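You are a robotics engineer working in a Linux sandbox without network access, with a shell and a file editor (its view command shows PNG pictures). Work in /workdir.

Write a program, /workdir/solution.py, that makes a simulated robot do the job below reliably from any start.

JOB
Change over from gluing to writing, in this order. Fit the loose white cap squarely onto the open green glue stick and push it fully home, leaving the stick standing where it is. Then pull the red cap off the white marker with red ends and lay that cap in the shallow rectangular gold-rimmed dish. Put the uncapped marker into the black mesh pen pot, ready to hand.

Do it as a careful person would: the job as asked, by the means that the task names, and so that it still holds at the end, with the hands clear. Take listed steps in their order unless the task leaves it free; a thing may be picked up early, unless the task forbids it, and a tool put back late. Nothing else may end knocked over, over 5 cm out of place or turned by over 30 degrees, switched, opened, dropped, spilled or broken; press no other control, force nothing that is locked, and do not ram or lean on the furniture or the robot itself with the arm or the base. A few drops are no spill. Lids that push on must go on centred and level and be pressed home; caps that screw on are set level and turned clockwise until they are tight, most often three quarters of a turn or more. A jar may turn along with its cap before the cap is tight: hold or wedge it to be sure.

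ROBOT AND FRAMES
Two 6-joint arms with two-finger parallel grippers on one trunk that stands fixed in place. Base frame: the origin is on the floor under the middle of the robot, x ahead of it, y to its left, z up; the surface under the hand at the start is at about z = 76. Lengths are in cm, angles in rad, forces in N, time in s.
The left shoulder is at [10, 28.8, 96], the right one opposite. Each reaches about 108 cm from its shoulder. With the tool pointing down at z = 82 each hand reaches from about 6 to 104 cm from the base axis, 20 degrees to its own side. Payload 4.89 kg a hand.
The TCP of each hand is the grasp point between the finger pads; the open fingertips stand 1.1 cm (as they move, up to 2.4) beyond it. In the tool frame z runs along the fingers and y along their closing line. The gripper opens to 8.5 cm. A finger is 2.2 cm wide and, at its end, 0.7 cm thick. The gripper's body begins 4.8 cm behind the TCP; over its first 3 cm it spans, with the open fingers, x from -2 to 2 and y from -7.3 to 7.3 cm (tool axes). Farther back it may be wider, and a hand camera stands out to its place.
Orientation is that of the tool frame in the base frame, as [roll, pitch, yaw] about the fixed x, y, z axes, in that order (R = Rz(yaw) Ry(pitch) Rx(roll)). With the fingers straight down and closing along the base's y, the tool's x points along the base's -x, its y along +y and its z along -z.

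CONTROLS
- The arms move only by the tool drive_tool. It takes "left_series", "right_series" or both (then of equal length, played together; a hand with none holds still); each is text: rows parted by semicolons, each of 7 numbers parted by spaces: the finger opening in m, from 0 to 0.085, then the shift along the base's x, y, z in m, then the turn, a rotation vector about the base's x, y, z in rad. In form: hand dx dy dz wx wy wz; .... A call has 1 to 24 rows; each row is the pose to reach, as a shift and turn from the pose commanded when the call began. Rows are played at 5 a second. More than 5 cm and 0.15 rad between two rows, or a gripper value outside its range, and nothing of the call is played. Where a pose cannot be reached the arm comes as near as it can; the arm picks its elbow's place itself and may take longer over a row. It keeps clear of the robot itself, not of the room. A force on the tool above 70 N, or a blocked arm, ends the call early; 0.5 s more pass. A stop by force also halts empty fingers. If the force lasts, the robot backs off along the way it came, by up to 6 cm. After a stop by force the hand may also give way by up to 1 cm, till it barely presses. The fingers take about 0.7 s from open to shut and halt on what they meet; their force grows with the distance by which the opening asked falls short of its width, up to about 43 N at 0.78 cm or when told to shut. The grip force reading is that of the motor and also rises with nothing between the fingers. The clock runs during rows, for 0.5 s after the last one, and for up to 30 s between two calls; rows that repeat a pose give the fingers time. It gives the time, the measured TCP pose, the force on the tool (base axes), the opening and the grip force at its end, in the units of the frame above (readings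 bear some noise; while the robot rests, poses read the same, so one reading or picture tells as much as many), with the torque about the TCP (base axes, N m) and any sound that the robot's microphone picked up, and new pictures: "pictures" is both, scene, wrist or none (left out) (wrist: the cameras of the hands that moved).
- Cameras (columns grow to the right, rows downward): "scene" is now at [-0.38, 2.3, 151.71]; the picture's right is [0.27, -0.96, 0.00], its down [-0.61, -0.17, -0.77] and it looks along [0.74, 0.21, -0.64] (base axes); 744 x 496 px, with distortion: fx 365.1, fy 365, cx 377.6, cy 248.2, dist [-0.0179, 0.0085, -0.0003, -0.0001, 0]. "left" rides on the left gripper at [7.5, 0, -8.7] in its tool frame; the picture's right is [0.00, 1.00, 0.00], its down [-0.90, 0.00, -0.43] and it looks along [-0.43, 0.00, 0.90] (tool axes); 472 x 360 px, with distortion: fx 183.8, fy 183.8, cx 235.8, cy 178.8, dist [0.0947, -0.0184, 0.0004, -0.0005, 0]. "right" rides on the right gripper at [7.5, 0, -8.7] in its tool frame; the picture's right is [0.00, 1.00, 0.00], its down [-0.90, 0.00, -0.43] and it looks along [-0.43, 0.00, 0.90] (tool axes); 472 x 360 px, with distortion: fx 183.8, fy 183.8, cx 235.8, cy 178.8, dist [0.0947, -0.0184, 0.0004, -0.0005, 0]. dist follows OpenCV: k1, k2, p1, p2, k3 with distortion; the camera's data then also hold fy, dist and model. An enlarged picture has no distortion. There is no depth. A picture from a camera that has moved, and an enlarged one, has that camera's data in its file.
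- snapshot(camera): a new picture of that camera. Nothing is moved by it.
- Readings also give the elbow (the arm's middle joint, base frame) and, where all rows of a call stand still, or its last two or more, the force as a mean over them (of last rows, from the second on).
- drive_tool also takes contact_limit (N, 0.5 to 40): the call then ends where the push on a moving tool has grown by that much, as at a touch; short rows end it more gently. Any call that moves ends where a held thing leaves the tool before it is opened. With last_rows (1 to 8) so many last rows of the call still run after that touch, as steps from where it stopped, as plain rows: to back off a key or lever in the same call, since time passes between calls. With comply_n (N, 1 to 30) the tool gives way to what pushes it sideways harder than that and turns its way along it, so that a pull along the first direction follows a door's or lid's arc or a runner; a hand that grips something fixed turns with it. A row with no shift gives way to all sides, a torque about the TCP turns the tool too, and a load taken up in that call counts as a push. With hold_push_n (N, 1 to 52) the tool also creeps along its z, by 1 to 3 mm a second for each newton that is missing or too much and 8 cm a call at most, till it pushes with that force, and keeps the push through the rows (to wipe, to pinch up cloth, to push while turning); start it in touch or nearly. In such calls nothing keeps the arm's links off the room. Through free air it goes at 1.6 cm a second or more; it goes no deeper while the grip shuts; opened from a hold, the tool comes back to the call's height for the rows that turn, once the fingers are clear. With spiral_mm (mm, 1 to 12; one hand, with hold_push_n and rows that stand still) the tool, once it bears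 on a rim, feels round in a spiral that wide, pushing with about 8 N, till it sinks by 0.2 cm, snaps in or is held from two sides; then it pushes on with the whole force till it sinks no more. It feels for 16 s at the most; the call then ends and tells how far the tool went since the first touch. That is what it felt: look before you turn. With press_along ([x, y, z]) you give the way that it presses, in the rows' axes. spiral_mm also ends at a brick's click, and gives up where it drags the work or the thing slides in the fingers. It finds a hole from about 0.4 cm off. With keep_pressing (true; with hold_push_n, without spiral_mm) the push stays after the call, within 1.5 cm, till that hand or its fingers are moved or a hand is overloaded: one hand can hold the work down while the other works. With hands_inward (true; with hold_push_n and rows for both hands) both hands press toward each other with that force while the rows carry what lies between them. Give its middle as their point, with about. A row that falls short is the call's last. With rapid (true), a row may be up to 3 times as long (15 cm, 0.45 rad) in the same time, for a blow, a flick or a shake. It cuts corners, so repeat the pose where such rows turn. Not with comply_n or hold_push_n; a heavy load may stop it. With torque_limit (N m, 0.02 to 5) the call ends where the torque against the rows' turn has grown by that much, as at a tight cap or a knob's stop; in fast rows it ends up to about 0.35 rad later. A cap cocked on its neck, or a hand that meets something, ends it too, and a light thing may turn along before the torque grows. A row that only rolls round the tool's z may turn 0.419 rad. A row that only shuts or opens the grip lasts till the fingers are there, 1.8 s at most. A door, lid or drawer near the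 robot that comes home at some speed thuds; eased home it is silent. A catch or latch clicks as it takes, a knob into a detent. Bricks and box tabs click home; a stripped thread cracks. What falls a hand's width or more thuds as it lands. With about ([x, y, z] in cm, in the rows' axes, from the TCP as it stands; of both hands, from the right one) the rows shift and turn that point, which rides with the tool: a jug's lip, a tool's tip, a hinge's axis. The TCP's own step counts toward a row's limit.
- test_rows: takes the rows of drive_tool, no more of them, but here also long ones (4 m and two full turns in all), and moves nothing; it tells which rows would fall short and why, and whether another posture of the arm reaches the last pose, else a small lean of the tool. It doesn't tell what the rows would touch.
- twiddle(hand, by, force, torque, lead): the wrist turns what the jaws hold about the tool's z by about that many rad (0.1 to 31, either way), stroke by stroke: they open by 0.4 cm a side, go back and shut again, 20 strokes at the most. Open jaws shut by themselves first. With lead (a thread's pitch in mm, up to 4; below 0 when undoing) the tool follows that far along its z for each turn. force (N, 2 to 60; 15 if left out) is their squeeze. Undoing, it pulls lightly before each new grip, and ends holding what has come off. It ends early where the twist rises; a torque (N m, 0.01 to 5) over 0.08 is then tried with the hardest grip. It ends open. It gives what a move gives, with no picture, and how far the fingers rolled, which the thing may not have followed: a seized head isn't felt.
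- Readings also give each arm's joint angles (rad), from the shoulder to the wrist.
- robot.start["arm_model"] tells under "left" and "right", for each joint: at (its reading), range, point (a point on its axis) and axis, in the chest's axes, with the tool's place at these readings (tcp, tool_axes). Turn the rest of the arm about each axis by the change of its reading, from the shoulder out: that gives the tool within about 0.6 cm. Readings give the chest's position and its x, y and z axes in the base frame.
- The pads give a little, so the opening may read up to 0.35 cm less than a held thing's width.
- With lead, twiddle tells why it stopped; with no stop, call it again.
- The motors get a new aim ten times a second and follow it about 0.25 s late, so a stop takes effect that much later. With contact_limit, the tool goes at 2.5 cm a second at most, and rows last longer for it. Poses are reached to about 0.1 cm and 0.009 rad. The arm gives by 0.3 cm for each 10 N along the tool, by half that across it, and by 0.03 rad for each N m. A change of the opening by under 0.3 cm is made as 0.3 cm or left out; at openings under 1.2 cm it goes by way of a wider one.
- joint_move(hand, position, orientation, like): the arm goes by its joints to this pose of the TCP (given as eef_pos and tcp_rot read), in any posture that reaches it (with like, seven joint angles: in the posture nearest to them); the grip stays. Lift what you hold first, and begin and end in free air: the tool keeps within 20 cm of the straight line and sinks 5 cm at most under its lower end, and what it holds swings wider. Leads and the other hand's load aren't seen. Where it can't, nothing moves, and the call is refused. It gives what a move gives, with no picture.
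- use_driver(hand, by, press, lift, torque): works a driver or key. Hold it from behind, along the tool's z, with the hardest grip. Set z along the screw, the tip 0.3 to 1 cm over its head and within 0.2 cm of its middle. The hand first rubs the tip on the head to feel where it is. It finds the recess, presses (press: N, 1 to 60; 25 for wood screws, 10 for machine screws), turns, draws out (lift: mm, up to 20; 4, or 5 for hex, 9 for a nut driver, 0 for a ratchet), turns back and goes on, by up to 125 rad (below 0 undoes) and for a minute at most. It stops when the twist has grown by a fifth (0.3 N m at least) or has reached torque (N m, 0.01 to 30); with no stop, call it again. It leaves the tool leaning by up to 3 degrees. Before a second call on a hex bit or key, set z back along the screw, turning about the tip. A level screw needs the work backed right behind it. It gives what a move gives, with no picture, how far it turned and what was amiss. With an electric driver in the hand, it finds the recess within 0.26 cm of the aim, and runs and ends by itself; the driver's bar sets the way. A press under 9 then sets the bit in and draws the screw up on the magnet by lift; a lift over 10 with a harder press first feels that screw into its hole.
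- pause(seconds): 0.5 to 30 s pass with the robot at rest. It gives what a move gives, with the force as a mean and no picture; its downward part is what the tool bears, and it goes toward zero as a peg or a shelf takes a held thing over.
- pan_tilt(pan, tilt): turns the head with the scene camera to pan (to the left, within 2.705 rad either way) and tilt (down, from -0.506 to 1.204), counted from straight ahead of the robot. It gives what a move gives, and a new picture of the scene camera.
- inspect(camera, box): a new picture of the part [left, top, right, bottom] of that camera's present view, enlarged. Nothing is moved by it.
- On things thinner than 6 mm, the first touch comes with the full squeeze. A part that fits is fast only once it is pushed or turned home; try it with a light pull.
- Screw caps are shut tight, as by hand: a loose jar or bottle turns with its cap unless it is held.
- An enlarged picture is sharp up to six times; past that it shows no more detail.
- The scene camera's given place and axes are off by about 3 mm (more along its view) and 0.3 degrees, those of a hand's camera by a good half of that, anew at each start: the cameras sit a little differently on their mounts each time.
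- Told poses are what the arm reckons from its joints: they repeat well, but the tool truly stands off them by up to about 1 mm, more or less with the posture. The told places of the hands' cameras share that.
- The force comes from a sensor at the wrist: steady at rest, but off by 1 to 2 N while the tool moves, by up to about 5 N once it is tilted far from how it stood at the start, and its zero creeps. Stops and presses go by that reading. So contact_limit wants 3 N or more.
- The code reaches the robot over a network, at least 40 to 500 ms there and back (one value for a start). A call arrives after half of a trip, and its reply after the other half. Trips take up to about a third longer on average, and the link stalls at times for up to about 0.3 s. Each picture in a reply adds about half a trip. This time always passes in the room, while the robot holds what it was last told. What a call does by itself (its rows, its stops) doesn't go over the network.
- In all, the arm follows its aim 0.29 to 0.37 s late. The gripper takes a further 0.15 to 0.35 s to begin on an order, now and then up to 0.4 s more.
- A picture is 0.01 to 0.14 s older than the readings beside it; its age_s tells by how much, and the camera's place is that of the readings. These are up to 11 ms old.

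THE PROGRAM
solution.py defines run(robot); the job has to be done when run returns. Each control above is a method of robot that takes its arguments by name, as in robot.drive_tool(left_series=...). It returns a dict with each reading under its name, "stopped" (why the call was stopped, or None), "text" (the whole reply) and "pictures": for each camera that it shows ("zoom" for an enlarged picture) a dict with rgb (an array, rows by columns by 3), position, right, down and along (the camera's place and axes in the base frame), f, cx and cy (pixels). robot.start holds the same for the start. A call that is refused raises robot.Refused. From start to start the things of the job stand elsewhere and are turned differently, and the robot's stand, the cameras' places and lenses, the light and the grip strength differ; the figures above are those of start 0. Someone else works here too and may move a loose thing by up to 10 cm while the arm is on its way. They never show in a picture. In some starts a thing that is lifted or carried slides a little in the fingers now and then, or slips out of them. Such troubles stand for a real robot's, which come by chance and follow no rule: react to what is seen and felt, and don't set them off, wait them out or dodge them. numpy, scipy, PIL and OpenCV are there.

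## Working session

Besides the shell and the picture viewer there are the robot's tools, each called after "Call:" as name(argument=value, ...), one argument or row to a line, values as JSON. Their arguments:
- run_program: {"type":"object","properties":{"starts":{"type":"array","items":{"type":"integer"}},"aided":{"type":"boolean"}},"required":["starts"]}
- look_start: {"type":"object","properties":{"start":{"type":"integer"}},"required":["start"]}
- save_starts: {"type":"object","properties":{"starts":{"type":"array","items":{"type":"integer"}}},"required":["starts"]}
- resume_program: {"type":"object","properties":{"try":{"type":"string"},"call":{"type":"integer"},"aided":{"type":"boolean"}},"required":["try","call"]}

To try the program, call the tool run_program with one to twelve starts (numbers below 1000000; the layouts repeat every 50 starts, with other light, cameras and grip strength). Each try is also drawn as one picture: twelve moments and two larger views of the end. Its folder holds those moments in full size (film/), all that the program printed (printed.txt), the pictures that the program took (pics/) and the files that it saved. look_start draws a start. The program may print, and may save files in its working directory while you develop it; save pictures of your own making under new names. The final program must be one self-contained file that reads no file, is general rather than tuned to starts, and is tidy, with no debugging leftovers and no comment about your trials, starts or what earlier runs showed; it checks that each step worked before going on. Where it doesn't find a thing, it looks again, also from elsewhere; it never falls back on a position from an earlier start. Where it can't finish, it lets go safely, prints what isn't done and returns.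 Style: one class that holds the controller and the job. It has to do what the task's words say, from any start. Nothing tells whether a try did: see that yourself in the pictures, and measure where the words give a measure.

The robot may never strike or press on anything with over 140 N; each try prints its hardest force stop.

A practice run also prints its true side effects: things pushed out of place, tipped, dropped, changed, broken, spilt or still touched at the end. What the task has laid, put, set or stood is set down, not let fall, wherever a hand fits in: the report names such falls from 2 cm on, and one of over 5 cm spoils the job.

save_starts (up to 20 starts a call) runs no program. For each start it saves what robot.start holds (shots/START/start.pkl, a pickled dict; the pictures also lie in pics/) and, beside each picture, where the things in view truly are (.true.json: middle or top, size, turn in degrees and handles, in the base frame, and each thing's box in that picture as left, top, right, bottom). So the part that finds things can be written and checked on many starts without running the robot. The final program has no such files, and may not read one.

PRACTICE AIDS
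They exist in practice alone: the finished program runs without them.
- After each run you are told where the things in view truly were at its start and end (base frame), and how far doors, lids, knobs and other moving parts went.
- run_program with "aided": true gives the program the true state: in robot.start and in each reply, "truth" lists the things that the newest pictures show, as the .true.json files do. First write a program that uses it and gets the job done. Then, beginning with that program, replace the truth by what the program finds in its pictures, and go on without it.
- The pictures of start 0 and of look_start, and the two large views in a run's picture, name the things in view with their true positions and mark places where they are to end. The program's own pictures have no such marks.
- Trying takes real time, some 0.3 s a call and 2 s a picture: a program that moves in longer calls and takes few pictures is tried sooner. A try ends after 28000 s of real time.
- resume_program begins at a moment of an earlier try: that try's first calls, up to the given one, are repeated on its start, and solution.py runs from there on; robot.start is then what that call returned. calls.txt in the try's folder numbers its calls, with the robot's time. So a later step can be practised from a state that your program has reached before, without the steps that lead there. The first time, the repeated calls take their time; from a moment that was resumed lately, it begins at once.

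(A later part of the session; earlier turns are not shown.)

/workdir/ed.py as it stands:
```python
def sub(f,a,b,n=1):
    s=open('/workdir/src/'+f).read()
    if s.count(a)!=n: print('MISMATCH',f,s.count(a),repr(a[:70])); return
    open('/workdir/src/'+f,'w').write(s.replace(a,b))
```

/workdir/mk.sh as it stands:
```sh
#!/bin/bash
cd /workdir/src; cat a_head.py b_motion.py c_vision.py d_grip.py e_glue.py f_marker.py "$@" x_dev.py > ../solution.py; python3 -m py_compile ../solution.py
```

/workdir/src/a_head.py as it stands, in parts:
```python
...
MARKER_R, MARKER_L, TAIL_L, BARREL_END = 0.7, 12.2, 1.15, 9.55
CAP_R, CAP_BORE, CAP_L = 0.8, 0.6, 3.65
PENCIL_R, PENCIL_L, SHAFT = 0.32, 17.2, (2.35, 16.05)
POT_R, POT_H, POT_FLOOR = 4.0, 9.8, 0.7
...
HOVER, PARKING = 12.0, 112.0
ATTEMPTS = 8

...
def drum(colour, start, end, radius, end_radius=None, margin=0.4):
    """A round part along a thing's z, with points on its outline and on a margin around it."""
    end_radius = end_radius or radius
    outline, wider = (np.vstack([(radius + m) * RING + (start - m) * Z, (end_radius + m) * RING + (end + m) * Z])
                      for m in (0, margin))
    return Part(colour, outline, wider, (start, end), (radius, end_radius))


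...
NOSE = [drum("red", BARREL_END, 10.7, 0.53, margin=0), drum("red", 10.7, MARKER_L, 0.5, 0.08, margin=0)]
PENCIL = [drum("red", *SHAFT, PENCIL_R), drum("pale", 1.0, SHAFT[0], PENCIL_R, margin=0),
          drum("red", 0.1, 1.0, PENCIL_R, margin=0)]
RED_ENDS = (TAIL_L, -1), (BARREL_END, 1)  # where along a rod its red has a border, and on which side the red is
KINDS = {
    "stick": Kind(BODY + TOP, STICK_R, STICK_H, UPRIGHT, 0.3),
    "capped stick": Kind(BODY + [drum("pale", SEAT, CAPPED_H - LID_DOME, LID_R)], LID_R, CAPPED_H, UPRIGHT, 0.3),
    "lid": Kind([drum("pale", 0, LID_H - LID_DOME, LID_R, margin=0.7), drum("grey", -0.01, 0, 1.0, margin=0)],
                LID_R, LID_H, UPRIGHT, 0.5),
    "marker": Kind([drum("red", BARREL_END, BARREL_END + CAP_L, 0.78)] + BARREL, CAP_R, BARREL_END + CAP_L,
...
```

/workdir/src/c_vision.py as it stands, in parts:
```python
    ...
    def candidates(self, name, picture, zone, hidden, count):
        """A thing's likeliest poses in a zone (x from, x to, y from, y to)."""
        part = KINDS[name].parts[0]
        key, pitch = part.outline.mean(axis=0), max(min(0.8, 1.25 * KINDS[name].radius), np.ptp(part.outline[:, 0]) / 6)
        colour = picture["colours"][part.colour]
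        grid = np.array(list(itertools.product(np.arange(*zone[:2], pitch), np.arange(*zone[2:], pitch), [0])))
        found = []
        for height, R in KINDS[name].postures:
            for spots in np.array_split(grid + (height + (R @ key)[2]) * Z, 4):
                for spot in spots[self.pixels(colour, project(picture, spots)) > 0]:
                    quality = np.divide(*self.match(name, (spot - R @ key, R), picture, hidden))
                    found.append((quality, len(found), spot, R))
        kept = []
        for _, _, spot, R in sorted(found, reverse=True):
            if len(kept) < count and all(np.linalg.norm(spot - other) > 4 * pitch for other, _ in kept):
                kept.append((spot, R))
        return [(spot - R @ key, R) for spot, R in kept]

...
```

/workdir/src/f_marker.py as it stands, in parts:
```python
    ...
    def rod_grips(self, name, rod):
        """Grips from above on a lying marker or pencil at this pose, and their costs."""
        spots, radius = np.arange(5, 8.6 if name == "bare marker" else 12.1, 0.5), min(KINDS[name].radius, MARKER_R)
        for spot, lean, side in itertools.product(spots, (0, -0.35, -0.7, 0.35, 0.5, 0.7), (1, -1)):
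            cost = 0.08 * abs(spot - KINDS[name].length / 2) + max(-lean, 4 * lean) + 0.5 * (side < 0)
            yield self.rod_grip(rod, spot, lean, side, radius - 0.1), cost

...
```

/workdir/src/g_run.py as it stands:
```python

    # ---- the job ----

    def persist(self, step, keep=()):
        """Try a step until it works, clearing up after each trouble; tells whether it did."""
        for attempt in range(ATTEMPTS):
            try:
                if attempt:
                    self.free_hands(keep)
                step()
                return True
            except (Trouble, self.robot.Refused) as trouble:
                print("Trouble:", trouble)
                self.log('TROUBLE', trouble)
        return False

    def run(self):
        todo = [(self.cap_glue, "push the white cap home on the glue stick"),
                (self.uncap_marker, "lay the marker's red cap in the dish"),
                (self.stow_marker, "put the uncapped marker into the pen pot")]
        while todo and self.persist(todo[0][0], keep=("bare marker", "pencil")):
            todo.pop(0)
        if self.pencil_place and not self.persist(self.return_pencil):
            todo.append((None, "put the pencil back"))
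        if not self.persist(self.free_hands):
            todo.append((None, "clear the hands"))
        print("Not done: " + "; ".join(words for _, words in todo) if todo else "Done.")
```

```bash
cd /workdir && python3 - <<'P'
from ed import sub
sub('a_head.py','PENCIL_R, PENCIL_L, SHAFT = 0.32, 17.2,','PENCIL_R, PENCIL_L, SHAFT = 0.38, 17.2,')
sub('a_head.py','''PENCIL = [drum("red", *SHAFT, PENCIL_R), drum("pale", 1.0, SHAFT[0], PENCIL_R, margin=0),
          drum("red", 0.1, 1.0, PENCIL_R, margin=0)]''','''PENCIL = [drum("red", *SHAFT, 0.32), drum("pale", 1.0, SHAFT[0], 0.32, margin=0), drum("red", 0.1, 1.0, 0.32, margin=0)]''')
sub('a_head.py','ATTEMPTS = 8','ATTEMPTS = 10')
sub('f_marker.py','''        spots, radius = np.arange(5, 8.6 if name == "bare marker" else 12.1, 0.5), min(KINDS[name].radius, MARKER_R)
''','''        spots = np.arange(5, 8.6 if name == "bare marker" else 12.1, 0.5)
''')
sub('f_marker.py','lean, side, radius - 0.1), cost','lean, side, min(KINDS[name].radius, 0.6)), cost')
sub('c_vision.py','min(0.8, 1.25 * KINDS[name].radius)','min(0.8, 1.15 * KINDS[name].radius)')
P
./mk.sh g_run.py; cp -r src old/src_v8
```

```text
(no output)
```

Call:
run_program(
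  starts=[111,126,161,176],
  aided=true,
)

```text
start 111: the program ran to its end; ended at 1022 s after 597 calls; force stops 0; side effects: pencil was pushed out of place; picture: runs/051_start111/film.png
truly, at the start (base frame, cm): glue stick middle [74.7, 22.6, 80.1], turned 98.0 degrees; red marker middle [70.1, 9.1, 76.8], turned 0.0 degrees; gold-rimmed dish middle [130.4, -4.9, 77.1], turned -88.0 degrees; pen pot middle [82.4, -26.3, 80.9], turned 125.0 degrees; glue stick cap middle [72.0, 27.0, 77.3], turned -90.0 degrees; red marker cap middle [70.2, 14.4, 76.8], turned 0.0 degrees
truly, at the end (base frame, cm): glue stick middle [74.8, 22.6, 80.1], turned 97.0 degrees; red marker middle [57.9, 7.8, 76.7], turned -29.0 degrees; gold-rimmed dish middle [130.4, -4.9, 77.1], turned -88.0 degrees; pen pot middle [83.0, -26.4, 80.9], turned 124.0 degrees
truly, parts that move: swing-out ruler turns from 0 (shut) to 90 (open) degrees: 0 at the start, 0 to 0 on the way, 0 at the end; trimmer rail turns from 0 (shut) to 100 (open) degrees: -0 at the start, -0 to -0 on the way, -0 at the end; width stop slides from 0 (shut) to 90 (open) mm: 0 at the start, 0 to 0 on the way, 0 at the end; blue ink pad lid turns from 0 (shut) to 150 (open) degrees: -0 at the start, -0 to -0 on the way, -0 at the end
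Trouble: the pencil is no longer where it was
Trouble: the pencil is no longer where it was
Trouble: the pencil is no longer where it was
Trouble: the pencil is no longer where it was
Trouble: the pencil is no longer where it was
Trouble: the pencil is no longer where it was
Trouble: the pencil is no longer where it was
Trouble: the pencil is no longer where it was
Trouble: the pencil is no longer where it was
Trouble: the pencil is no longer where it was
Trouble: the pencil is no longer where it was
Trouble: the pencil is no longer where it was
Trouble: the pencil is no longer where it was
Trouble: the pencil is no longer where it was
Trouble: the pencil is no longer where it was
Trouble: the pencil is no longer where it was
Trouble: the pencil is no longer where it was
Trouble: the pencil is no longer where it was
Trouble: the pencil is no longer where it was
Trouble: the pencil is no longer where it was
Not done: put the uncapped marker into the pen pot; put the pencil back

start 126: the program ran to its end; ended at 521 s after 264 calls; force stops 0; side effects: none; picture: runs/051_start126/film.png
truly, at the start (base frame, cm): glue stick middle [66.0, 9.7, 80.1], turned -79.0 degrees; red marker middle [70.1, 9.1, 76.8], turned 0.0 degrees; gold-rimmed dish middle [130.2, 1.9, 77.1], turned 91.0 degrees; pen pot middle [58.8, -25.2, 80.9], turned 169.0 degrees; glue stick cap middle [72.0, 27.0, 77.3], turned -90.0 degrees; red marker cap middle [70.2, 14.4, 76.8], turned 0.0 degrees
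truly, at the end (base frame, cm): glue stick middle [66.2, 9.7, 80.1], turned -79.0 degrees; red marker middle [59.0, -25.4, 81.5], turned -42.0 degrees; gold-rimmed dish middle [130.2, 1.9, 77.1], turned 91.0 degrees; pen pot middle [58.8, -25.2, 80.9], turned 169.0 degrees
truly, parts that move: swing-out ruler turns from 0 (shut) to 90 (open) degrees: 0 at the start, 0 to 0 on the way, 0 at the end; trimmer rail turns from 0 (shut) to 100 (open) degrees: -0 at the start, -0 to -0 on the way, -0 at the end; width stop slides from 0 (shut) to 90 (open) mm: 0 at the start, 0 to 0 on the way, 0 at the end; blue ink pad lid turns from 0 (shut) to 150 (open) degrees: -0 at the start, -0 to -0 on the way, -0 at the end
Done.

start 161: the program ran to its end; ended at 596 s after 287 calls; force stops 0; side effects: none; picture: runs/051_start161/film.png
truly, at the start (base frame, cm): glue stick middle [74.7, 22.6, 80.1], turned 98.0 degrees; red marker middle [70.1, 9.1, 76.8], turned 0.0 degrees; gold-rimmed dish middle [130.4, -4.9, 77.1], turned -88.0 degrees; pen pot middle [82.4, -26.3, 80.9], turned 125.0 degrees; glue stick cap middle [72.0, 27.0, 77.3], turned -90.0 degrees; red marker cap middle [70.2, 14.4, 76.8], turned 0.0 degrees
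truly, at the end (base frame, cm): glue stick middle [74.8, 22.6, 80.1], turned 97.0 degrees; red marker middle [81.1, -27.5, 82.1], turned -154.0 degrees; gold-rimmed dish middle [130.4, -4.9, 77.1], turned -88.0 degrees; pen pot middle [82.7, -27.3, 80.9], turned 126.0 degrees
truly, parts that move: swing-out ruler turns from 0 (shut) to 90 (open) degrees: 0 at the start, 0 to 0 on the way, 0 at the end; trimmer rail turns from 0 (shut) to 100 (open) degrees: -0 at the start, -0 to -0 on the way, -0 at the end; tape runner cover turns from 0 (shut) to 105 (open) degrees: -0 at the start, -0 to -0 on the way, -0 at the end; width stop slides from 0 (shut) to 90 (open) mm: 0 at the start, 0 to 0 on the way, 0 at the end; blue ink pad lid turns from 0 (shut) to 150 (open) degrees: -0 at the start, -0 to -0 on the way, -0 at the end
Done.

start 176: the program ran to its end; ended at 1170 s after 629 calls; force stops 0; side effects: none; picture: runs/051_start176/film.png
truly, at the start (base frame, cm): glue stick middle [66.0, 9.7, 80.1], turned -79.0 degrees; red marker middle [70.1, 9.1, 76.8], turned 0.0 degrees; gold-rimmed dish middle [130.2, 1.9, 77.1], turned 91.0 degrees; pen pot middle [58.8, -25.2, 80.9], turned 169.0 degrees
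truly, at the end (base frame, cm): glue stick middle [66.1, 9.7, 80.1], turned -79.0 degrees; red marker middle [60.0, 24.5, 76.7], turned -152.0 degrees; gold-rimmed dish middle [130.2, 1.9, 77.1], turned 91.0 degrees; pen pot middle [57.2, -30.2, 80.9], turned 168.0 degrees
truly, parts that move: swing-out ruler turns from 0 (shut) to 90 (open) degrees: 0 at the start, 0 to 0 on the way, 0 at the end; trimmer rail turns from 0 (shut) to 100 (open) degrees: -0 at the start, -0 to -0 on the way, -0 at the end; tape runner cover turns from 0 (shut) to 105 (open) degrees: -0 at the start, -0 to -0 on the way, -0 at the end; width stop slides from 0 (shut) to 90 (open) mm: 0 at the start, 0 to 0 on the way, 0 at the end; blue ink pad lid turns from 0 (shut) to 150 (open) degrees: -0 at the start, -0 to -0 on the way, -0 at the end
Trouble: the marker slipped out of the fingers
Trouble: the red cap is not to be seen at the dish
Trouble: the pencil is no longer where it was
Trouble: there is no room for a hand
Trouble: the red cap is not to be seen at the dish
Trouble: there is no room for a hand
Trouble: the cap slipped out of the fingers
Trouble: the pencil is no longer where it was
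Trouble: there is no room for a hand
Trouble: the cap slipped out of the fingers
Not done: lay the marker's red cap in the dish; put the uncapped marker into the pen pot
```

```bash
cd /workdir && ls && wc -l src/*.py && cat mk.sh final.sh sm.sh lg.sh rs.sh ed.py
```

```text
__pycache__
e1.py
e2.py
e3.py
e4.py
e5.py
ed.py
final.sh
lg.sh
lib0.py
mk.sh
mont.py
off.py
old
ov.py
p1.py
p2.py
pics
rs.sh
runs
shots
show.sh
sm.sh
solution.py
src
start0
t1.py
t10.py
t11.py
t12.py
t13.py
t14.py
t15.py
t16.py
t17.py
t18.py
t19.py
t2.py
t20.py
t21.py
t22.py
t23.py
t24.py
t25.py
t26.py
t27.py
t28.py
t29.py
t3.py
t30.py
t31.py
t32.py
t33.py
t34.py
t35.py
t36.py
t37.py
t38.py
t39.py
t4.py
t40.py
t41.py
t42.py
t43.py
t44.py
t46.py
t47.py
t48.py
t49.py
t5.py
t50.py
t51.py
t52.py
t53.py
t54.py
t6.py
t7.py
t8.py
t9.py
tab.py
tru.py
v
   175 src/a_head.py
   255 src/b_motion.py
   347 src/c_vision.py
   139 src/d_grip.py
    67 src/d_rod.py
    69 src/e6.py
    34 src/e7.py
    78 src/e8.py
    10 src/e8b.py
    12 src/e9.py
   101 src/e_glue.py
   470 src/f_marker.py
    27 src/g_run.py
    14 src/t_ex.py
     3 src/t_mk.py
     2 src/t_run.py
    18 src/t_tip.py
   108 src/x_dev.py
     6 src/z_resume.py
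  1935 total
#!/bin/bash
cd /workdir/src; cat a_head.py b_motion.py c_vision.py d_grip.py e_glue.py f_marker.py "$@" x_dev.py > ../solution.py; python3 -m py_compile ../solution.py
#!/bin/bash
# the program without its development hooks
cd /workdir/src; cat a_head.py b_motion.py c_vision.py d_grip.py e_glue.py f_marker.py g_run.py | grep -vE '^\s*self\.(log|keep|keep_pair|dev_\w+)\(' > ../solution.py
printf '\n\ndef run(robot):\n    Job(robot).run()\n' >> ../solution.py; python3 -m py_compile ../solution.py; grep -nE "log\(|keep\(|dev_|self\.T\b|self\.err" ../solution.py | grep -v np.log
#!/bin/bash
# compact summary of dev runs
for r in runs/$1*; do echo -n "== ${r#runs/}: "; python3 - $r <<'P'
import sys,re
out=[]; rej=0
for l in open(sys.argv[1]+'/log.txt'):
    l=l.rstrip(); n=l[:3].strip(); t=re.sub(r' +',' ',l[9:])
    if t.startswith('hold ') and ' moved ' in t:
        m=float(t.split('moved ')[1].split()[0]); q=float(t.split(' q ')[1].split()[0]); e=re.search(r'err \[(.*?)\]',t); e=max(abs(float(x)) for x in e.group(1).split()) if e else 0
        if m>0.3 or e>0.35 or q<0.4: out.append('%s hold %s m%.2f q%.1f e%.1f'%(n,t.split()[2],m,q,e))
    elif t.startswith('measure'):
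        e=re.search(r'\] ?(REJECT )?\[(.*?)\]',t); e=max(abs(float(x)) for x in e.group(2).split()) if e else 0
        if 'REJECT' in t: rej+=1
        if ('REJECT' in t and rej<5) or ('REJECT' not in t and e>(2.5 if 'scene' in t else 0.5)): out.append('%s %s%s e%.1f'%(n,t[8:].split(' z ')[0],' REJ' if 'REJ' in t else '',e))
    elif t.startswith(('TROUBLE','glide','slope','top','touch','inset','pot floor')): out.append('%s %s'%(n,t.split(' [')[0][:60]))
    elif t.startswith(('stripped','pushed nib')): out.append(t[:4]+t.split('cap')[1].split(' mk')[0].rsplit(' ',1)[0])
    elif t.startswith('lane'): out.append('lane %.0f/%.1f'%tuple(map(float,t.split()[1:3])))
    elif t.startswith('gap'): out.append('gap '+t.split()[5])
    elif t.startswith('hold ('): out.append(t.split('),')[1].strip(' )').replace("'",'').replace(',',''))
    elif t.startswith('cap q'): out.append(t[4:10])
    elif t.startswith('in pot'): out.append(t)
    elif 'stopped' in t and 'as much as was asked' not in t and 'left the tool' not in t: out.append('%s %s'%(n,t.strip()[:100]))
    elif 'Error' in l or 'File' in l: out.append(l)
print('; '.join(out)[:900])
P
done
#!/bin/bash
# lg.sh pattern run...
p=$1; shift; for d in "$@"; do for r in runs/${d}*; do echo "== $r"; grep -E "$p" $r/log.txt | cut -c1-200; done; done
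#!/bin/bash
# rs.sh SRCFILE RUN CALL : build solution.py that resumes with the job's state of that moment
cd /workdir; ./mk.sh $1; python3 - "$2" "$3" <<'P'
import sys,pickle,base64
st=pickle.load(open('runs/%s/states.pkl'%sys.argv[1],'rb'))[int(sys.argv[2])]
s=open('solution.py').read().replace('STATE = None','STATE = %r'%base64.b64encode(st).decode()); open('solution.py','w').write(s)
P
def sub(f,a,b,n=1):
    s=open('/workdir/src/'+f).read()
    if s.count(a)!=n: print('MISMATCH',f,s.count(a),repr(a[:70])); return
    open('/workdir/src/'+f,'w').write(s.replace(a,b))
```

```bash
cd /workdir && cat src/a_head.py src/b_motion.py
```

```text
import itertools
from collections import namedtuple

import cv2
import numpy as np
from scipy.spatial.transform import Rotation

X, Y, Z = np.eye(3)
ORIGIN = np.zeros(3), np.eye(3)
HANDS = ("left", "right")
OTHER = {"left": "right", "right": "left"}
INWARD = {"left": -1.0, "right": 1.0}
JOINTS = [0, 1, 3, 4, 5, 6]
CAMERA_AXES = ("right", "down", "along")

# Sizes in cm.
TABLE = 76.0
FINGERTIP = 2.35
FOREARM_R, WRIST_R = 6.0, 5.0
STICK_R, STICK_H, SEAT, CAPPED_H = 1.25, 8.3, 6.62, 9.35
LID_R, LID_H, LID_DOME = 1.3, 2.7, 0.22
MARKER_R, MARKER_L, TAIL_L, BARREL_END = 0.7, 12.2, 1.15, 9.55
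CAP_R, CAP_BORE, CAP_L = 0.8, 0.6, 3.65
PENCIL_R, PENCIL_L, SHAFT = 0.38, 17.2, (2.35, 16.05)
POT_R, POT_H, POT_FLOOR = 4.0, 9.8, 0.7
DISH_HALF, DISH_CORNER, DISH_RIM, DISH_FLOOR = np.array([5.6, 7.9]), 1.5, 78.0, 76.6
CLUTTER = 78.6  # the flat things on the craft mat are no higher than this
HOVER, PARKING = 12.0, 112.0
ATTEMPTS = 10

# The dish lies beyond the fingers' reach, so the marker, held by its tail, carries its loose cap there.
GAP = 1.12  # drawn out this far, the cap is off its seat and only hangs on the nose
THREADED = {"bare marker": MARKER_L - BARREL_END - GAP, "pencil": 2.8}  # how far a carrier's point goes into the cap
DEEP = 3.5  # how far past the dish's rim the nib goes where the arm allows
VIEWS = (-4.5, 5.5)  # the camera looks into the dish from this far to either side of that way

WOOD = np.array([0.15, -0.245])  # the table's red and blue over green, as logarithms


def unit(v):
    v = np.asarray(v, float)
    return v / np.linalg.norm(v)


def heading(angle, slope=0.0):
    """Unit vector at this azimuth that points down by slope."""
    return np.array([np.cos(angle) * np.cos(slope), np.sin(angle) * np.cos(slope), -np.sin(slope)])


def azimuth(v):
    return np.arctan2(v[1], v[0])


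def turn(vector):
    return cv2.Rodrigues(np.asarray(vector, float))[0]


def turn_between(start, end):
    return Rotation.from_matrix(end @ start.T).as_rotvec()


def frame(z, x):
    """Axes with this z and with x as near as may be to the given one."""
    z = unit(z)
    x = unit(x - z * np.dot(x, z))
    return np.column_stack([x, np.cross(z, x), z])


def compose(outer, inner):
    """A pose (place, axes) given within another, in the frame of that other."""
    return outer[0] + outer[1] @ inner[0], outer[1] @ inner[1]


def inverse(pose):
    return -pose[0] @ pose[1], pose[1].T


def at_height(xy, z):
    return np.array([xy[0], xy[1], z], float)


def steps(size, count):
    """Zero and so many steps to either side of it."""
    return size * np.arange(-count, count + 1)


def beads(start, end, radius, count):
    """Spheres (x, y, z, r) in a row."""
    return np.column_stack([np.linspace(start, end, count), np.full(count, radius)])


def project(picture, points):
    """Pixels of points in a camera's picture."""
    rays = np.atleast_2d(points) - picture["position"]
    flat = np.column_stack([rays @ picture["right"], rays @ picture["down"]])
    flat /= np.maximum(rays @ picture["along"], 1.0)[:, None]
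    if picture.get("dist") is not None:
        square = np.minimum((flat ** 2).sum(axis=1, keepdims=True), 3.0)
        flat *= 1 + picture["dist"][0] * square + picture["dist"][1] * square ** 2
    return flat * picture["f"] + [picture["cx"], picture["cy"]]


def circle(count):
    return np.array([heading(angle) for angle in np.linspace(0.01, 2 * np.pi + 0.01, count, endpoint=False)])


RING = circle(24)
Part = namedtuple("Part", "colour outline margin heights radii")
Kind = namedtuple("Kind", "parts radius length postures least_match least_evidence blurs borders",
                  defaults=(10, (0.1, 0.035), ()))
Lane = namedtuple("Lane", "hand nib radius entry way axes slope")


def drum(colour, start, end, radius, end_radius=None, margin=0.4):
    """A round part along a thing's z, with points on its outline and on a margin around it."""
    end_radius = end_radius or radius
    outline, wider = (np.vstack([(radius + m) * RING + (start - m) * Z, (end_radius + m) * RING + (end + m) * Z])
                      for m in (0, margin))
    return Part(colour, outline, wider, (start, end), (radius, end_radius))


def dish_rim(wider=0.0):
    """Points round the dish, in its own frame."""
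    return np.sign(RING) * [*(DISH_HALF - DISH_CORNER), 0] + (DISH_CORNER + wider) * RING


def strokes(segments):
    """Points about 0.25 cm apart on straight edges, and the edges' directions there."""
    rows = [[*point, *unit(end - start)] for start, end in np.array(segments)
            for point in np.linspace(start, end, 4 + int(np.linalg.norm(end - start) / 0.25))[1:-1]]
    return np.hsplit(np.array(rows), 2)


def pad_edges():
    """The edges of the open fingers' pads that a hand's camera sees, in the tool's frame."""
    tip, base, near, far, face, inner, outer = 0.91, -2.55, 1.01, -0.93, 4.24, 4.47, 5.03
    side = [(near, inner, tip), (near, outer, tip), (near, outer, base), (near, inner, base), (near, inner, tip)]
    rim = [(near, face, tip), (far, face, tip), (far, face, base)]
    one = np.array([*zip(side, side[1:]), *zip(rim, rim[1:])])
    return strokes([*one, *one * [1, -1, 1]])


def lying(radius, count=24):
    """Postures (height, axes) of a round thing on its side."""
    return [(TABLE + radius, frame(way, Z)) for way in circle(count)]


UPRIGHT = [(TABLE, np.eye(3))]
LID_POSTURES = UPRIGHT + [(TABLE + LID_H, frame(-Z, X))] + lying(LID_R, 12)
BODY = [drum("teal", 1.25, SEAT, STICK_R), drum("pale", 0, 1.25, STICK_R)]
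TOP = [drum("pale", SEAT, 7.6, 1.0), drum("pale", 7.6, STICK_H - 0.1, 0.86)]
BARREL = [drum("red", 0, TAIL_L, 0.6, 0.68), drum("pale", TAIL_L, BARREL_END, 0.68)]
NOSE = [drum("red", BARREL_END, 10.7, 0.53, margin=0), drum("red", 10.7, MARKER_L, 0.5, 0.08, margin=0)]
PENCIL = [drum("red", *SHAFT, 0.32), drum("pale", 1.0, SHAFT[0], 0.32, margin=0), drum("red", 0.1, 1.0, 0.32, margin=0)]
RED_ENDS = (TAIL_L, -1), (BARREL_END, 1)  # where along a rod its red has a border, and on which side the red is
KINDS = {
    "stick": Kind(BODY + TOP, STICK_R, STICK_H, UPRIGHT, 0.3),
    "capped stick": Kind(BODY + [drum("pale", SEAT, CAPPED_H - LID_DOME, LID_R)], LID_R, CAPPED_H, UPRIGHT, 0.3),
    "lid": Kind([drum("pale", 0, LID_H - LID_DOME, LID_R, margin=0.7), drum("grey", -0.01, 0, 1.0, margin=0)],
                LID_R, LID_H, UPRIGHT, 0.5),
    "marker": Kind([drum("red", BARREL_END, BARREL_END + CAP_L, 0.78)] + BARREL, CAP_R, BARREL_END + CAP_L,
                   lying(0.75), 0.4, borders=RED_ENDS),
    "bare marker": Kind(BARREL + NOSE, MARKER_R, MARKER_L, lying(MARKER_R), 0.4, borders=RED_ENDS),
    "pencil": Kind(PENCIL, PENCIL_R, PENCIL_L, lying(PENCIL_R, 72), 0.35, 70, borders=((1.0, -1), (SHAFT[1], -1))),
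    "cap": Kind([drum("red", 0, CAP_L, CAP_R), drum("red", -0.01, 0, CAP_BORE, margin=0)],
                CAP_R, CAP_L, lying(CAP_R), 0.5),
    "pot": Kind([drum("dark", 0, POT_H, POT_R, margin=2.5)], POT_R, POT_H, UPRIGHT, -0.1, 55, (0.4, 0.2)),
    "dish": Kind([Part("grey", dish_rim(-0.2), dish_rim(1.0), (), ())], 0.0, 0.0, [(DISH_RIM, np.eye(3))], 0.4, 55, (0.25, 0.1)),
}


class Trouble(Exception):
    """A step did not work."""


class Job:
    def __init__(self, robot):
        self.robot = robot
        self.last = robot.start
        self.opening = {hand: 8.5 for hand in HANDS}
        self.things = {}  # poses of the things that stand or lie free, by name
        self.held = {}  # for a hand: the name of what it holds and its pose in the tool's frame
        self.marker = "marker"  # its name, which changes when the cap comes off
        self.carrier = None  # the rod, hand and grip that bring the red cap to the dish
        self.cap_loose = False  # whether that cap is off the marker and not yet on its carrier
        self.pencil_place = None  # where the pencil belongs, while it is borrowed
        self.heard = ""
        pictures = robot.start["pictures"]
        self.grey = {camera: self.balance(picture) for camera, picture in pictures.items()}
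        self.mounts = {hand: self.carried(pictures[hand], inverse(self.pose(hand))) for hand in HANDS}
        self.mount_error = {hand: self.calibrate(hand, pictures[hand]) for hand in HANDS}
        self.head = pictures["scene"]
        model = robot.start["arm_model"]["right"]
        points = np.array(model["point"])[JOINTS]
        across = unit(model["axis"][1])
        self.limits = np.array(model["range"])[JOINTS]
        self.root = points[0] + np.round(robot.start["chest position"])
        self.upper = np.linalg.norm(np.cross(points[2] - points[1], across))
        self.fore = np.linalg.norm(np.cross(points[3] - points[2], across))
        self.fore_offset = (points[3] - points[0]) @ across
        self.offset = (points[4] - points[0]) @ across
        self.knuckle = abs((points[5] - points[4]) @ unit(model["axis"][5]))
        self.tool = (model["tcp"] - points[4]) @ unit(model["tool_axes"][2])

    # ---- kinematics: the left arm is the mirror image of the right one ----

    def chain(self, hand, q):
        """Tool pose and the points shoulder, elbow, wrist 1, 2 and 3 at joint angles q."""
        ahead, side = heading(q[0]), heading(q[0] + np.pi / 2)
        shoulder = self.root + self.fore_offset * side
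        elbow = shoulder + self.upper * (np.sin(q[1]) * ahead + np.cos(q[1]) * Z)
        wrist1 = elbow + self.fore * (np.sin(q[1] + q[2]) * ahead + np.cos(q[1] + q[2]) * Z)
        wrist2 = wrist1 + (self.offset - self.fore_offset) * side
        pitch = q[3] - q[1] - q[2]
        knuckle = np.cos(pitch) * ahead + np.sin(pitch) * Z
        z = np.sin(q[4]) * (np.sin(pitch) * ahead - np.cos(pitch) * Z) + np.cos(q[4]) * side
        x = -np.cos(q[5]) * knuckle - np.sin(q[5]) * np.cross(z, knuckle)
        wrist3 = wrist2 + self.knuckle * knuckle
        mirror = np.array([1.0, INWARD[hand], 1.0])
        points = np.array([shoulder, elbow, wrist1, wrist2, wrist3]) * mirror
        return (wrist3 + self.tool * z) * mirror, frame(z * mirror, x * mirror), points

    def solve(self, hand, p, R, bend=0.09):
        """Joint angles for a tool pose, with the elbow up and bent by at least bend; else None."""
        mirror = np.array([1.0, INWARD[hand], 1.0])
        z, x = R[:, 2] * mirror, R[:, 0] * mirror
        wrist3 = p * mirror - self.tool * z - self.root
        swing = azimuth(wrist3) - np.arcsin(min(1.0, self.offset / np.hypot(*wrist3[:2])))
        ahead, side = heading(swing), heading(swing + np.pi / 2)
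        yaw = np.arccos(np.clip(z @ side, -1, 1))
        pitch = np.arctan2(z @ ahead, -z[2])
        knuckle = np.cos(pitch) * ahead + np.sin(pitch) * Z
        wrist1 = wrist3 - self.knuckle * knuckle
        out, up = wrist1 @ ahead, wrist1[2]
        cosine = (out ** 2 + up ** 2 - self.upper ** 2 - self.fore ** 2) / (2 * self.upper * self.fore)
        if not -1 < cosine <= np.cos(bend) or np.sin(yaw) < 0.3:
            return None
        elbow = np.arccos(cosine)
        lift = np.arctan2(out, up) - np.arctan2(self.fore * np.sin(elbow), self.upper + self.fore * cosine)
        roll = np.arctan2(-x @ np.cross(z, knuckle), -x @ knuckle)
        q = np.array([swing, lift, elbow, pitch + lift + elbow, yaw, roll])
        return q if np.all((q > self.limits[:, 0] + 0.02) & (q < self.limits[:, 1] - 0.02)) else None

    def pose(self, hand):
        angles = self.last[hand + "_tcp_rot"]
        return np.array(self.last[hand + "_eef_pos"]), Rotation.from_euler("xyz", angles).as_matrix()

    def joints(self, hand):
        return np.array(self.last[hand + "_joint angles"])[JOINTS]

    def shoulder(self, hand):
        return self.root * [1.0, INWARD[hand], 1.0]

    def outward(self, hand, point):
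        """Azimuth from this arm's shoulder to a point."""
        return azimuth(point - self.shoulder(hand))

    # ---- clearance ----

    def hand_spheres(self, hand, p, R, opening=None):
        half = (self.opening[hand] if opening is None else opening) / 2
        rows = [beads([0, 0, -11.5], [0, 0, -self.tool], 4.2, 6),
                beads([4.0, 0, -9.7], [8.0, 0, -9.7], 2.6, 3)]
        for s in (-1, 1):
            rows += [beads([x, s * (half + 0.45), 1.85], [x, s * (half + 0.7), -1.5], 0.55, 4) for x in (-0.6, 0.6)]
            rows += [beads([0, s * (half + 1.0), -3.0], [0, s * (4.7 + 0.22 * half), -6.6], 1.6, 4),
                     beads([0, 0, -6.8], [0, s * (4.4 + 0.22 * half), -7.5], 2.0, 4)]
        if hand in self.held:
            name, (foot, axes) = self.held[hand]
            rows.append(beads(foot + 0.5 * axes[:, 2], foot + KINDS[name].length * axes[:, 2],
                              KINDS[name].radius, 10))
        spheres = np.vstack(rows)
        return np.column_stack([spheres[:, :3] @ R.T + p, spheres[:, 3]])

    def arm_spheres(self, hand, q, opening=None):
        p, R, (shoulder, elbow, wrist1, wrist2, wrist3) = self.chain(hand, q)
        side = unit(wrist2 - wrist1)
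        return np.vstack([beads(shoulder + 13 * side, elbow + 13 * side, 7.0, 9),
                          beads(elbow, wrist1, FOREARM_R, 21),
                          beads(wrist1, wrist2, WRIST_R, 6),
                          beads(wrist2, wrist3, WRIST_R, 5),
                          self.hand_spheres(hand, p, R, opening)])

    def posts(self, skip):
        """The things on the table as upright cylinders (x, y, radius, top)."""
        rows = [[0, 0, 0, 0]]
        for name, (p, R) in self.things.items():
            if name not in skip:
                radius, length, lean = KINDS[name].radius, KINDS[name].length, np.hypot(*R[:2, 2])
                for x, y, z in np.linspace(p, p + length * R[:, 2], 2 + int(length * lean)):
                    rows.append([x, y, radius, z + radius * lean])
        return np.array(rows)

    def clearance(self, spheres, skip=(), floor=-100.0):
        """Least gap between spheres and the things on the table, and a floor at this height."""
        posts = self.posts(skip)
        aside = np.linalg.norm(spheres[:, None, :2] - posts[:, :2], axis=2) - posts[:, 2]
        above = spheres[:, None, 2] - posts[:, 3]
        gaps = np.hypot(np.maximum(aside, 0), np.maximum(above, 0)) + np.minimum(np.maximum(aside, above), 0)
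        return np.min(np.minimum(gaps.min(axis=1), spheres[:, 2] - floor) - spheres[:, 3])

    @staticmethod
    def apart(one, two):
        distance = np.linalg.norm(one[:, None, :3] - two[None, :, :3], axis=2)
        return np.min(distance - one[:, None, 3] - two[None, :, 3])

    # ---- motion ----

    def call(self, name, **arguments):
        reply = getattr(self.robot, name)(**arguments)
        if "left_eef_pos" in reply:
            self.last = reply
        self.heard += "".join(line for line in reply["text"].splitlines() if "heard" in line)
        return reply

    def play(self, paths, may_stop=False, **options):
        """Drive the hands through lists of poses, one pose a row."""
        total, done = max(len(path) for path in paths.values()), 0
        while done < total:
            base = {hand: self.pose(hand) for hand in paths}
            rows = []
            while len(rows) < 24 and done < total:
                row = {}
                for hand, path in paths.items():
                    p, R = path[min(done, len(path) - 1)]
                    row[hand] = [self.opening[hand] / 100, *(p - base[hand][0]) / 100, *turn_between(base[hand][1], R)]
                if max(np.linalg.norm(values[4:]) for values in row.values()) > 2.0:
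                    break
                rows.append(row)
                done += 1
            series = {hand + "_series": ";".join(" ".join("%.5f" % v for v in row[hand]) for row in rows)
                      for hand in paths}
            reply = self.call("drive_tool", pictures="none", **series, **options)
            for hand, (name, _) in list(self.held.items()):
                gone = "(%s hand): the held thing left" % hand in (reply["stopped"] or "")
                if gone or reply[hand + "_width"] < 0.8 * KINDS[name].radius:
                    del self.held[hand]
                    raise Trouble("the %s slipped out of the fingers" % name)
            if reply["stopped"]:
                if may_stop:
                    break
                raise Trouble(reply["stopped"])
        return reply

    @staticmethod
    def sample(curve, step=4.0, swivel=0.125):
        """Poses along curve(0..1), easing in and out, no farther apart than step and swivel."""
        marks = np.linspace(0, 1, 41)
        poses = [curve(u) for u in marks]
        cost = np.cumsum([0] + [max(np.linalg.norm(a[0] - b[0]) / step,
                                    np.linalg.norm(turn_between(a[1], b[1])) / swivel, 1e-6)
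                                for a, b in zip(poses, poses[1:])])
        count = int(np.ceil(cost[-1])) + 2
        pace = np.minimum(1, np.minimum(np.arange(1, count + 1), np.arange(count, 0, -1)) / 2.5)
        return [curve(u) for u in np.interp(np.cumsum(pace) / pace.sum() * cost[-1], cost, marks)]

    def line(self, start, end, step=4.0, swivel=0.125):
        spin = turn_between(start[1], end[1])
        return self.sample(lambda u: (start[0] + u * (end[0] - start[0]), turn(u * spin) @ start[1]), step, swivel)

    def arc(self, hand, start, end, step=4.0, swivel=0.125):
        return self.sample(lambda u: self.chain(hand, start + u * (end - start))[:2], step, swivel)

    def move(self, hand, p, R=None, step=3.0, swivel=0.125, **options):
        now = self.pose(hand)
        return self.play({hand: self.line(now, (p, now[1] if R is None else R), step, swivel)}, **options)

    def shift(self, hand, by, step=3.0, **options):
        return self.move(hand, self.pose(hand)[0] + by, step=step, **options)

    def fingers(self, hand, opening):
        self.opening[hand] = opening
        self.play({hand: [self.pose(hand)]}, may_stop=True)
        return self.last[hand + "_width"]

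    def raised(self, hand, q, rise):
        """Joint angles with the tool higher by rise, drawn toward the shoulder as far as that takes."""
        p, R, _ = self.chain(hand, q)
        back = -heading(self.outward(hand, p))
        found = (self.solve(hand, p + rise * Z + draw * back, R, 0.3) for draw in range(0, 40, 3))
        return next((angles for angles in found if angles is not None), q)

    def travel(self, hand, p, R, step=4.0, swivel=0.125):
        """Go to a pose in free air by the joints, on a way that clears the things and the other arm."""
        start, goal = self.joints(hand), self.solve(hand, p, R)
        if goal is None:
            raise Trouble("a pose is out of the %s arm's reach" % hand)
        other = self.arm_spheres(OTHER[hand], self.joints(OTHER[hand]))

        def room(q):
            spheres = self.arm_spheres(hand, q)
            return min(self.clearance(spheres, floor=TABLE + 3), self.apart(spheres, other))

        def least_room(way):
            return min(room(q) for a, b in zip(way, way[1:])
                       for q in np.linspace(a, b, 3 + int(np.abs(b - a).max() / 0.08)))

        if room(goal) < 0:
            raise Trouble("something is in the %s arm's way" % hand)
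        ways = [[start, goal]]
        for rise in (6, 14, 24):
            first, second = self.raised(hand, start, rise), self.raised(hand, goal, rise)
            ways += [[start, first, goal], [start, second, goal], [start, first, second, goal]]
        for inward in (0.2, 0.45):
            aside = np.array([inward, 0, 0, 0, 0, 0])
            ways.append([start, self.raised(hand, start, 10) - aside, self.raised(hand, goal, 10) - aside, goal])
        needed = min(2.5, room(start) - 0.2, room(goal) - 0.2)
        way = next((way for way in ways if least_room(way) >= needed), None)
        if way is None:
            way = max(ways, key=least_room)
            if least_room(way) < min(needed, 0.5):
                raise Trouble("there is no clear way for the %s arm" % hand)
        path = [pose for a, b in zip(way, way[1:]) for pose in self.arc(hand, a, b, step, swivel)]
        self.play({hand: path[:-1] + [(p, R)]})

    def park(self, hand):
        spot = np.array([36.0, -66.0 * INWARD[hand], PARKING])
        if np.linalg.norm(self.pose(hand)[0] - spot) > 2:
            self.travel(hand, spot, frame(-Z, -X))

    def rise(self, hand):
        if self.pose(hand)[0][2] < PARKING - HOVER:
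            self.move(hand, *self.chain(hand, self.raised(hand, self.joints(hand), HOVER))[:2], step=2.0)

    def withdraw(self, hand):
        """Take an empty hand back the way its fingers point, and out of the way."""
        p, R = self.pose(hand)
        if p[2] < PARKING - 1:
            self.move(hand, p - 6 * R[:, 2], step=2.0)
        self.park(hand)
```

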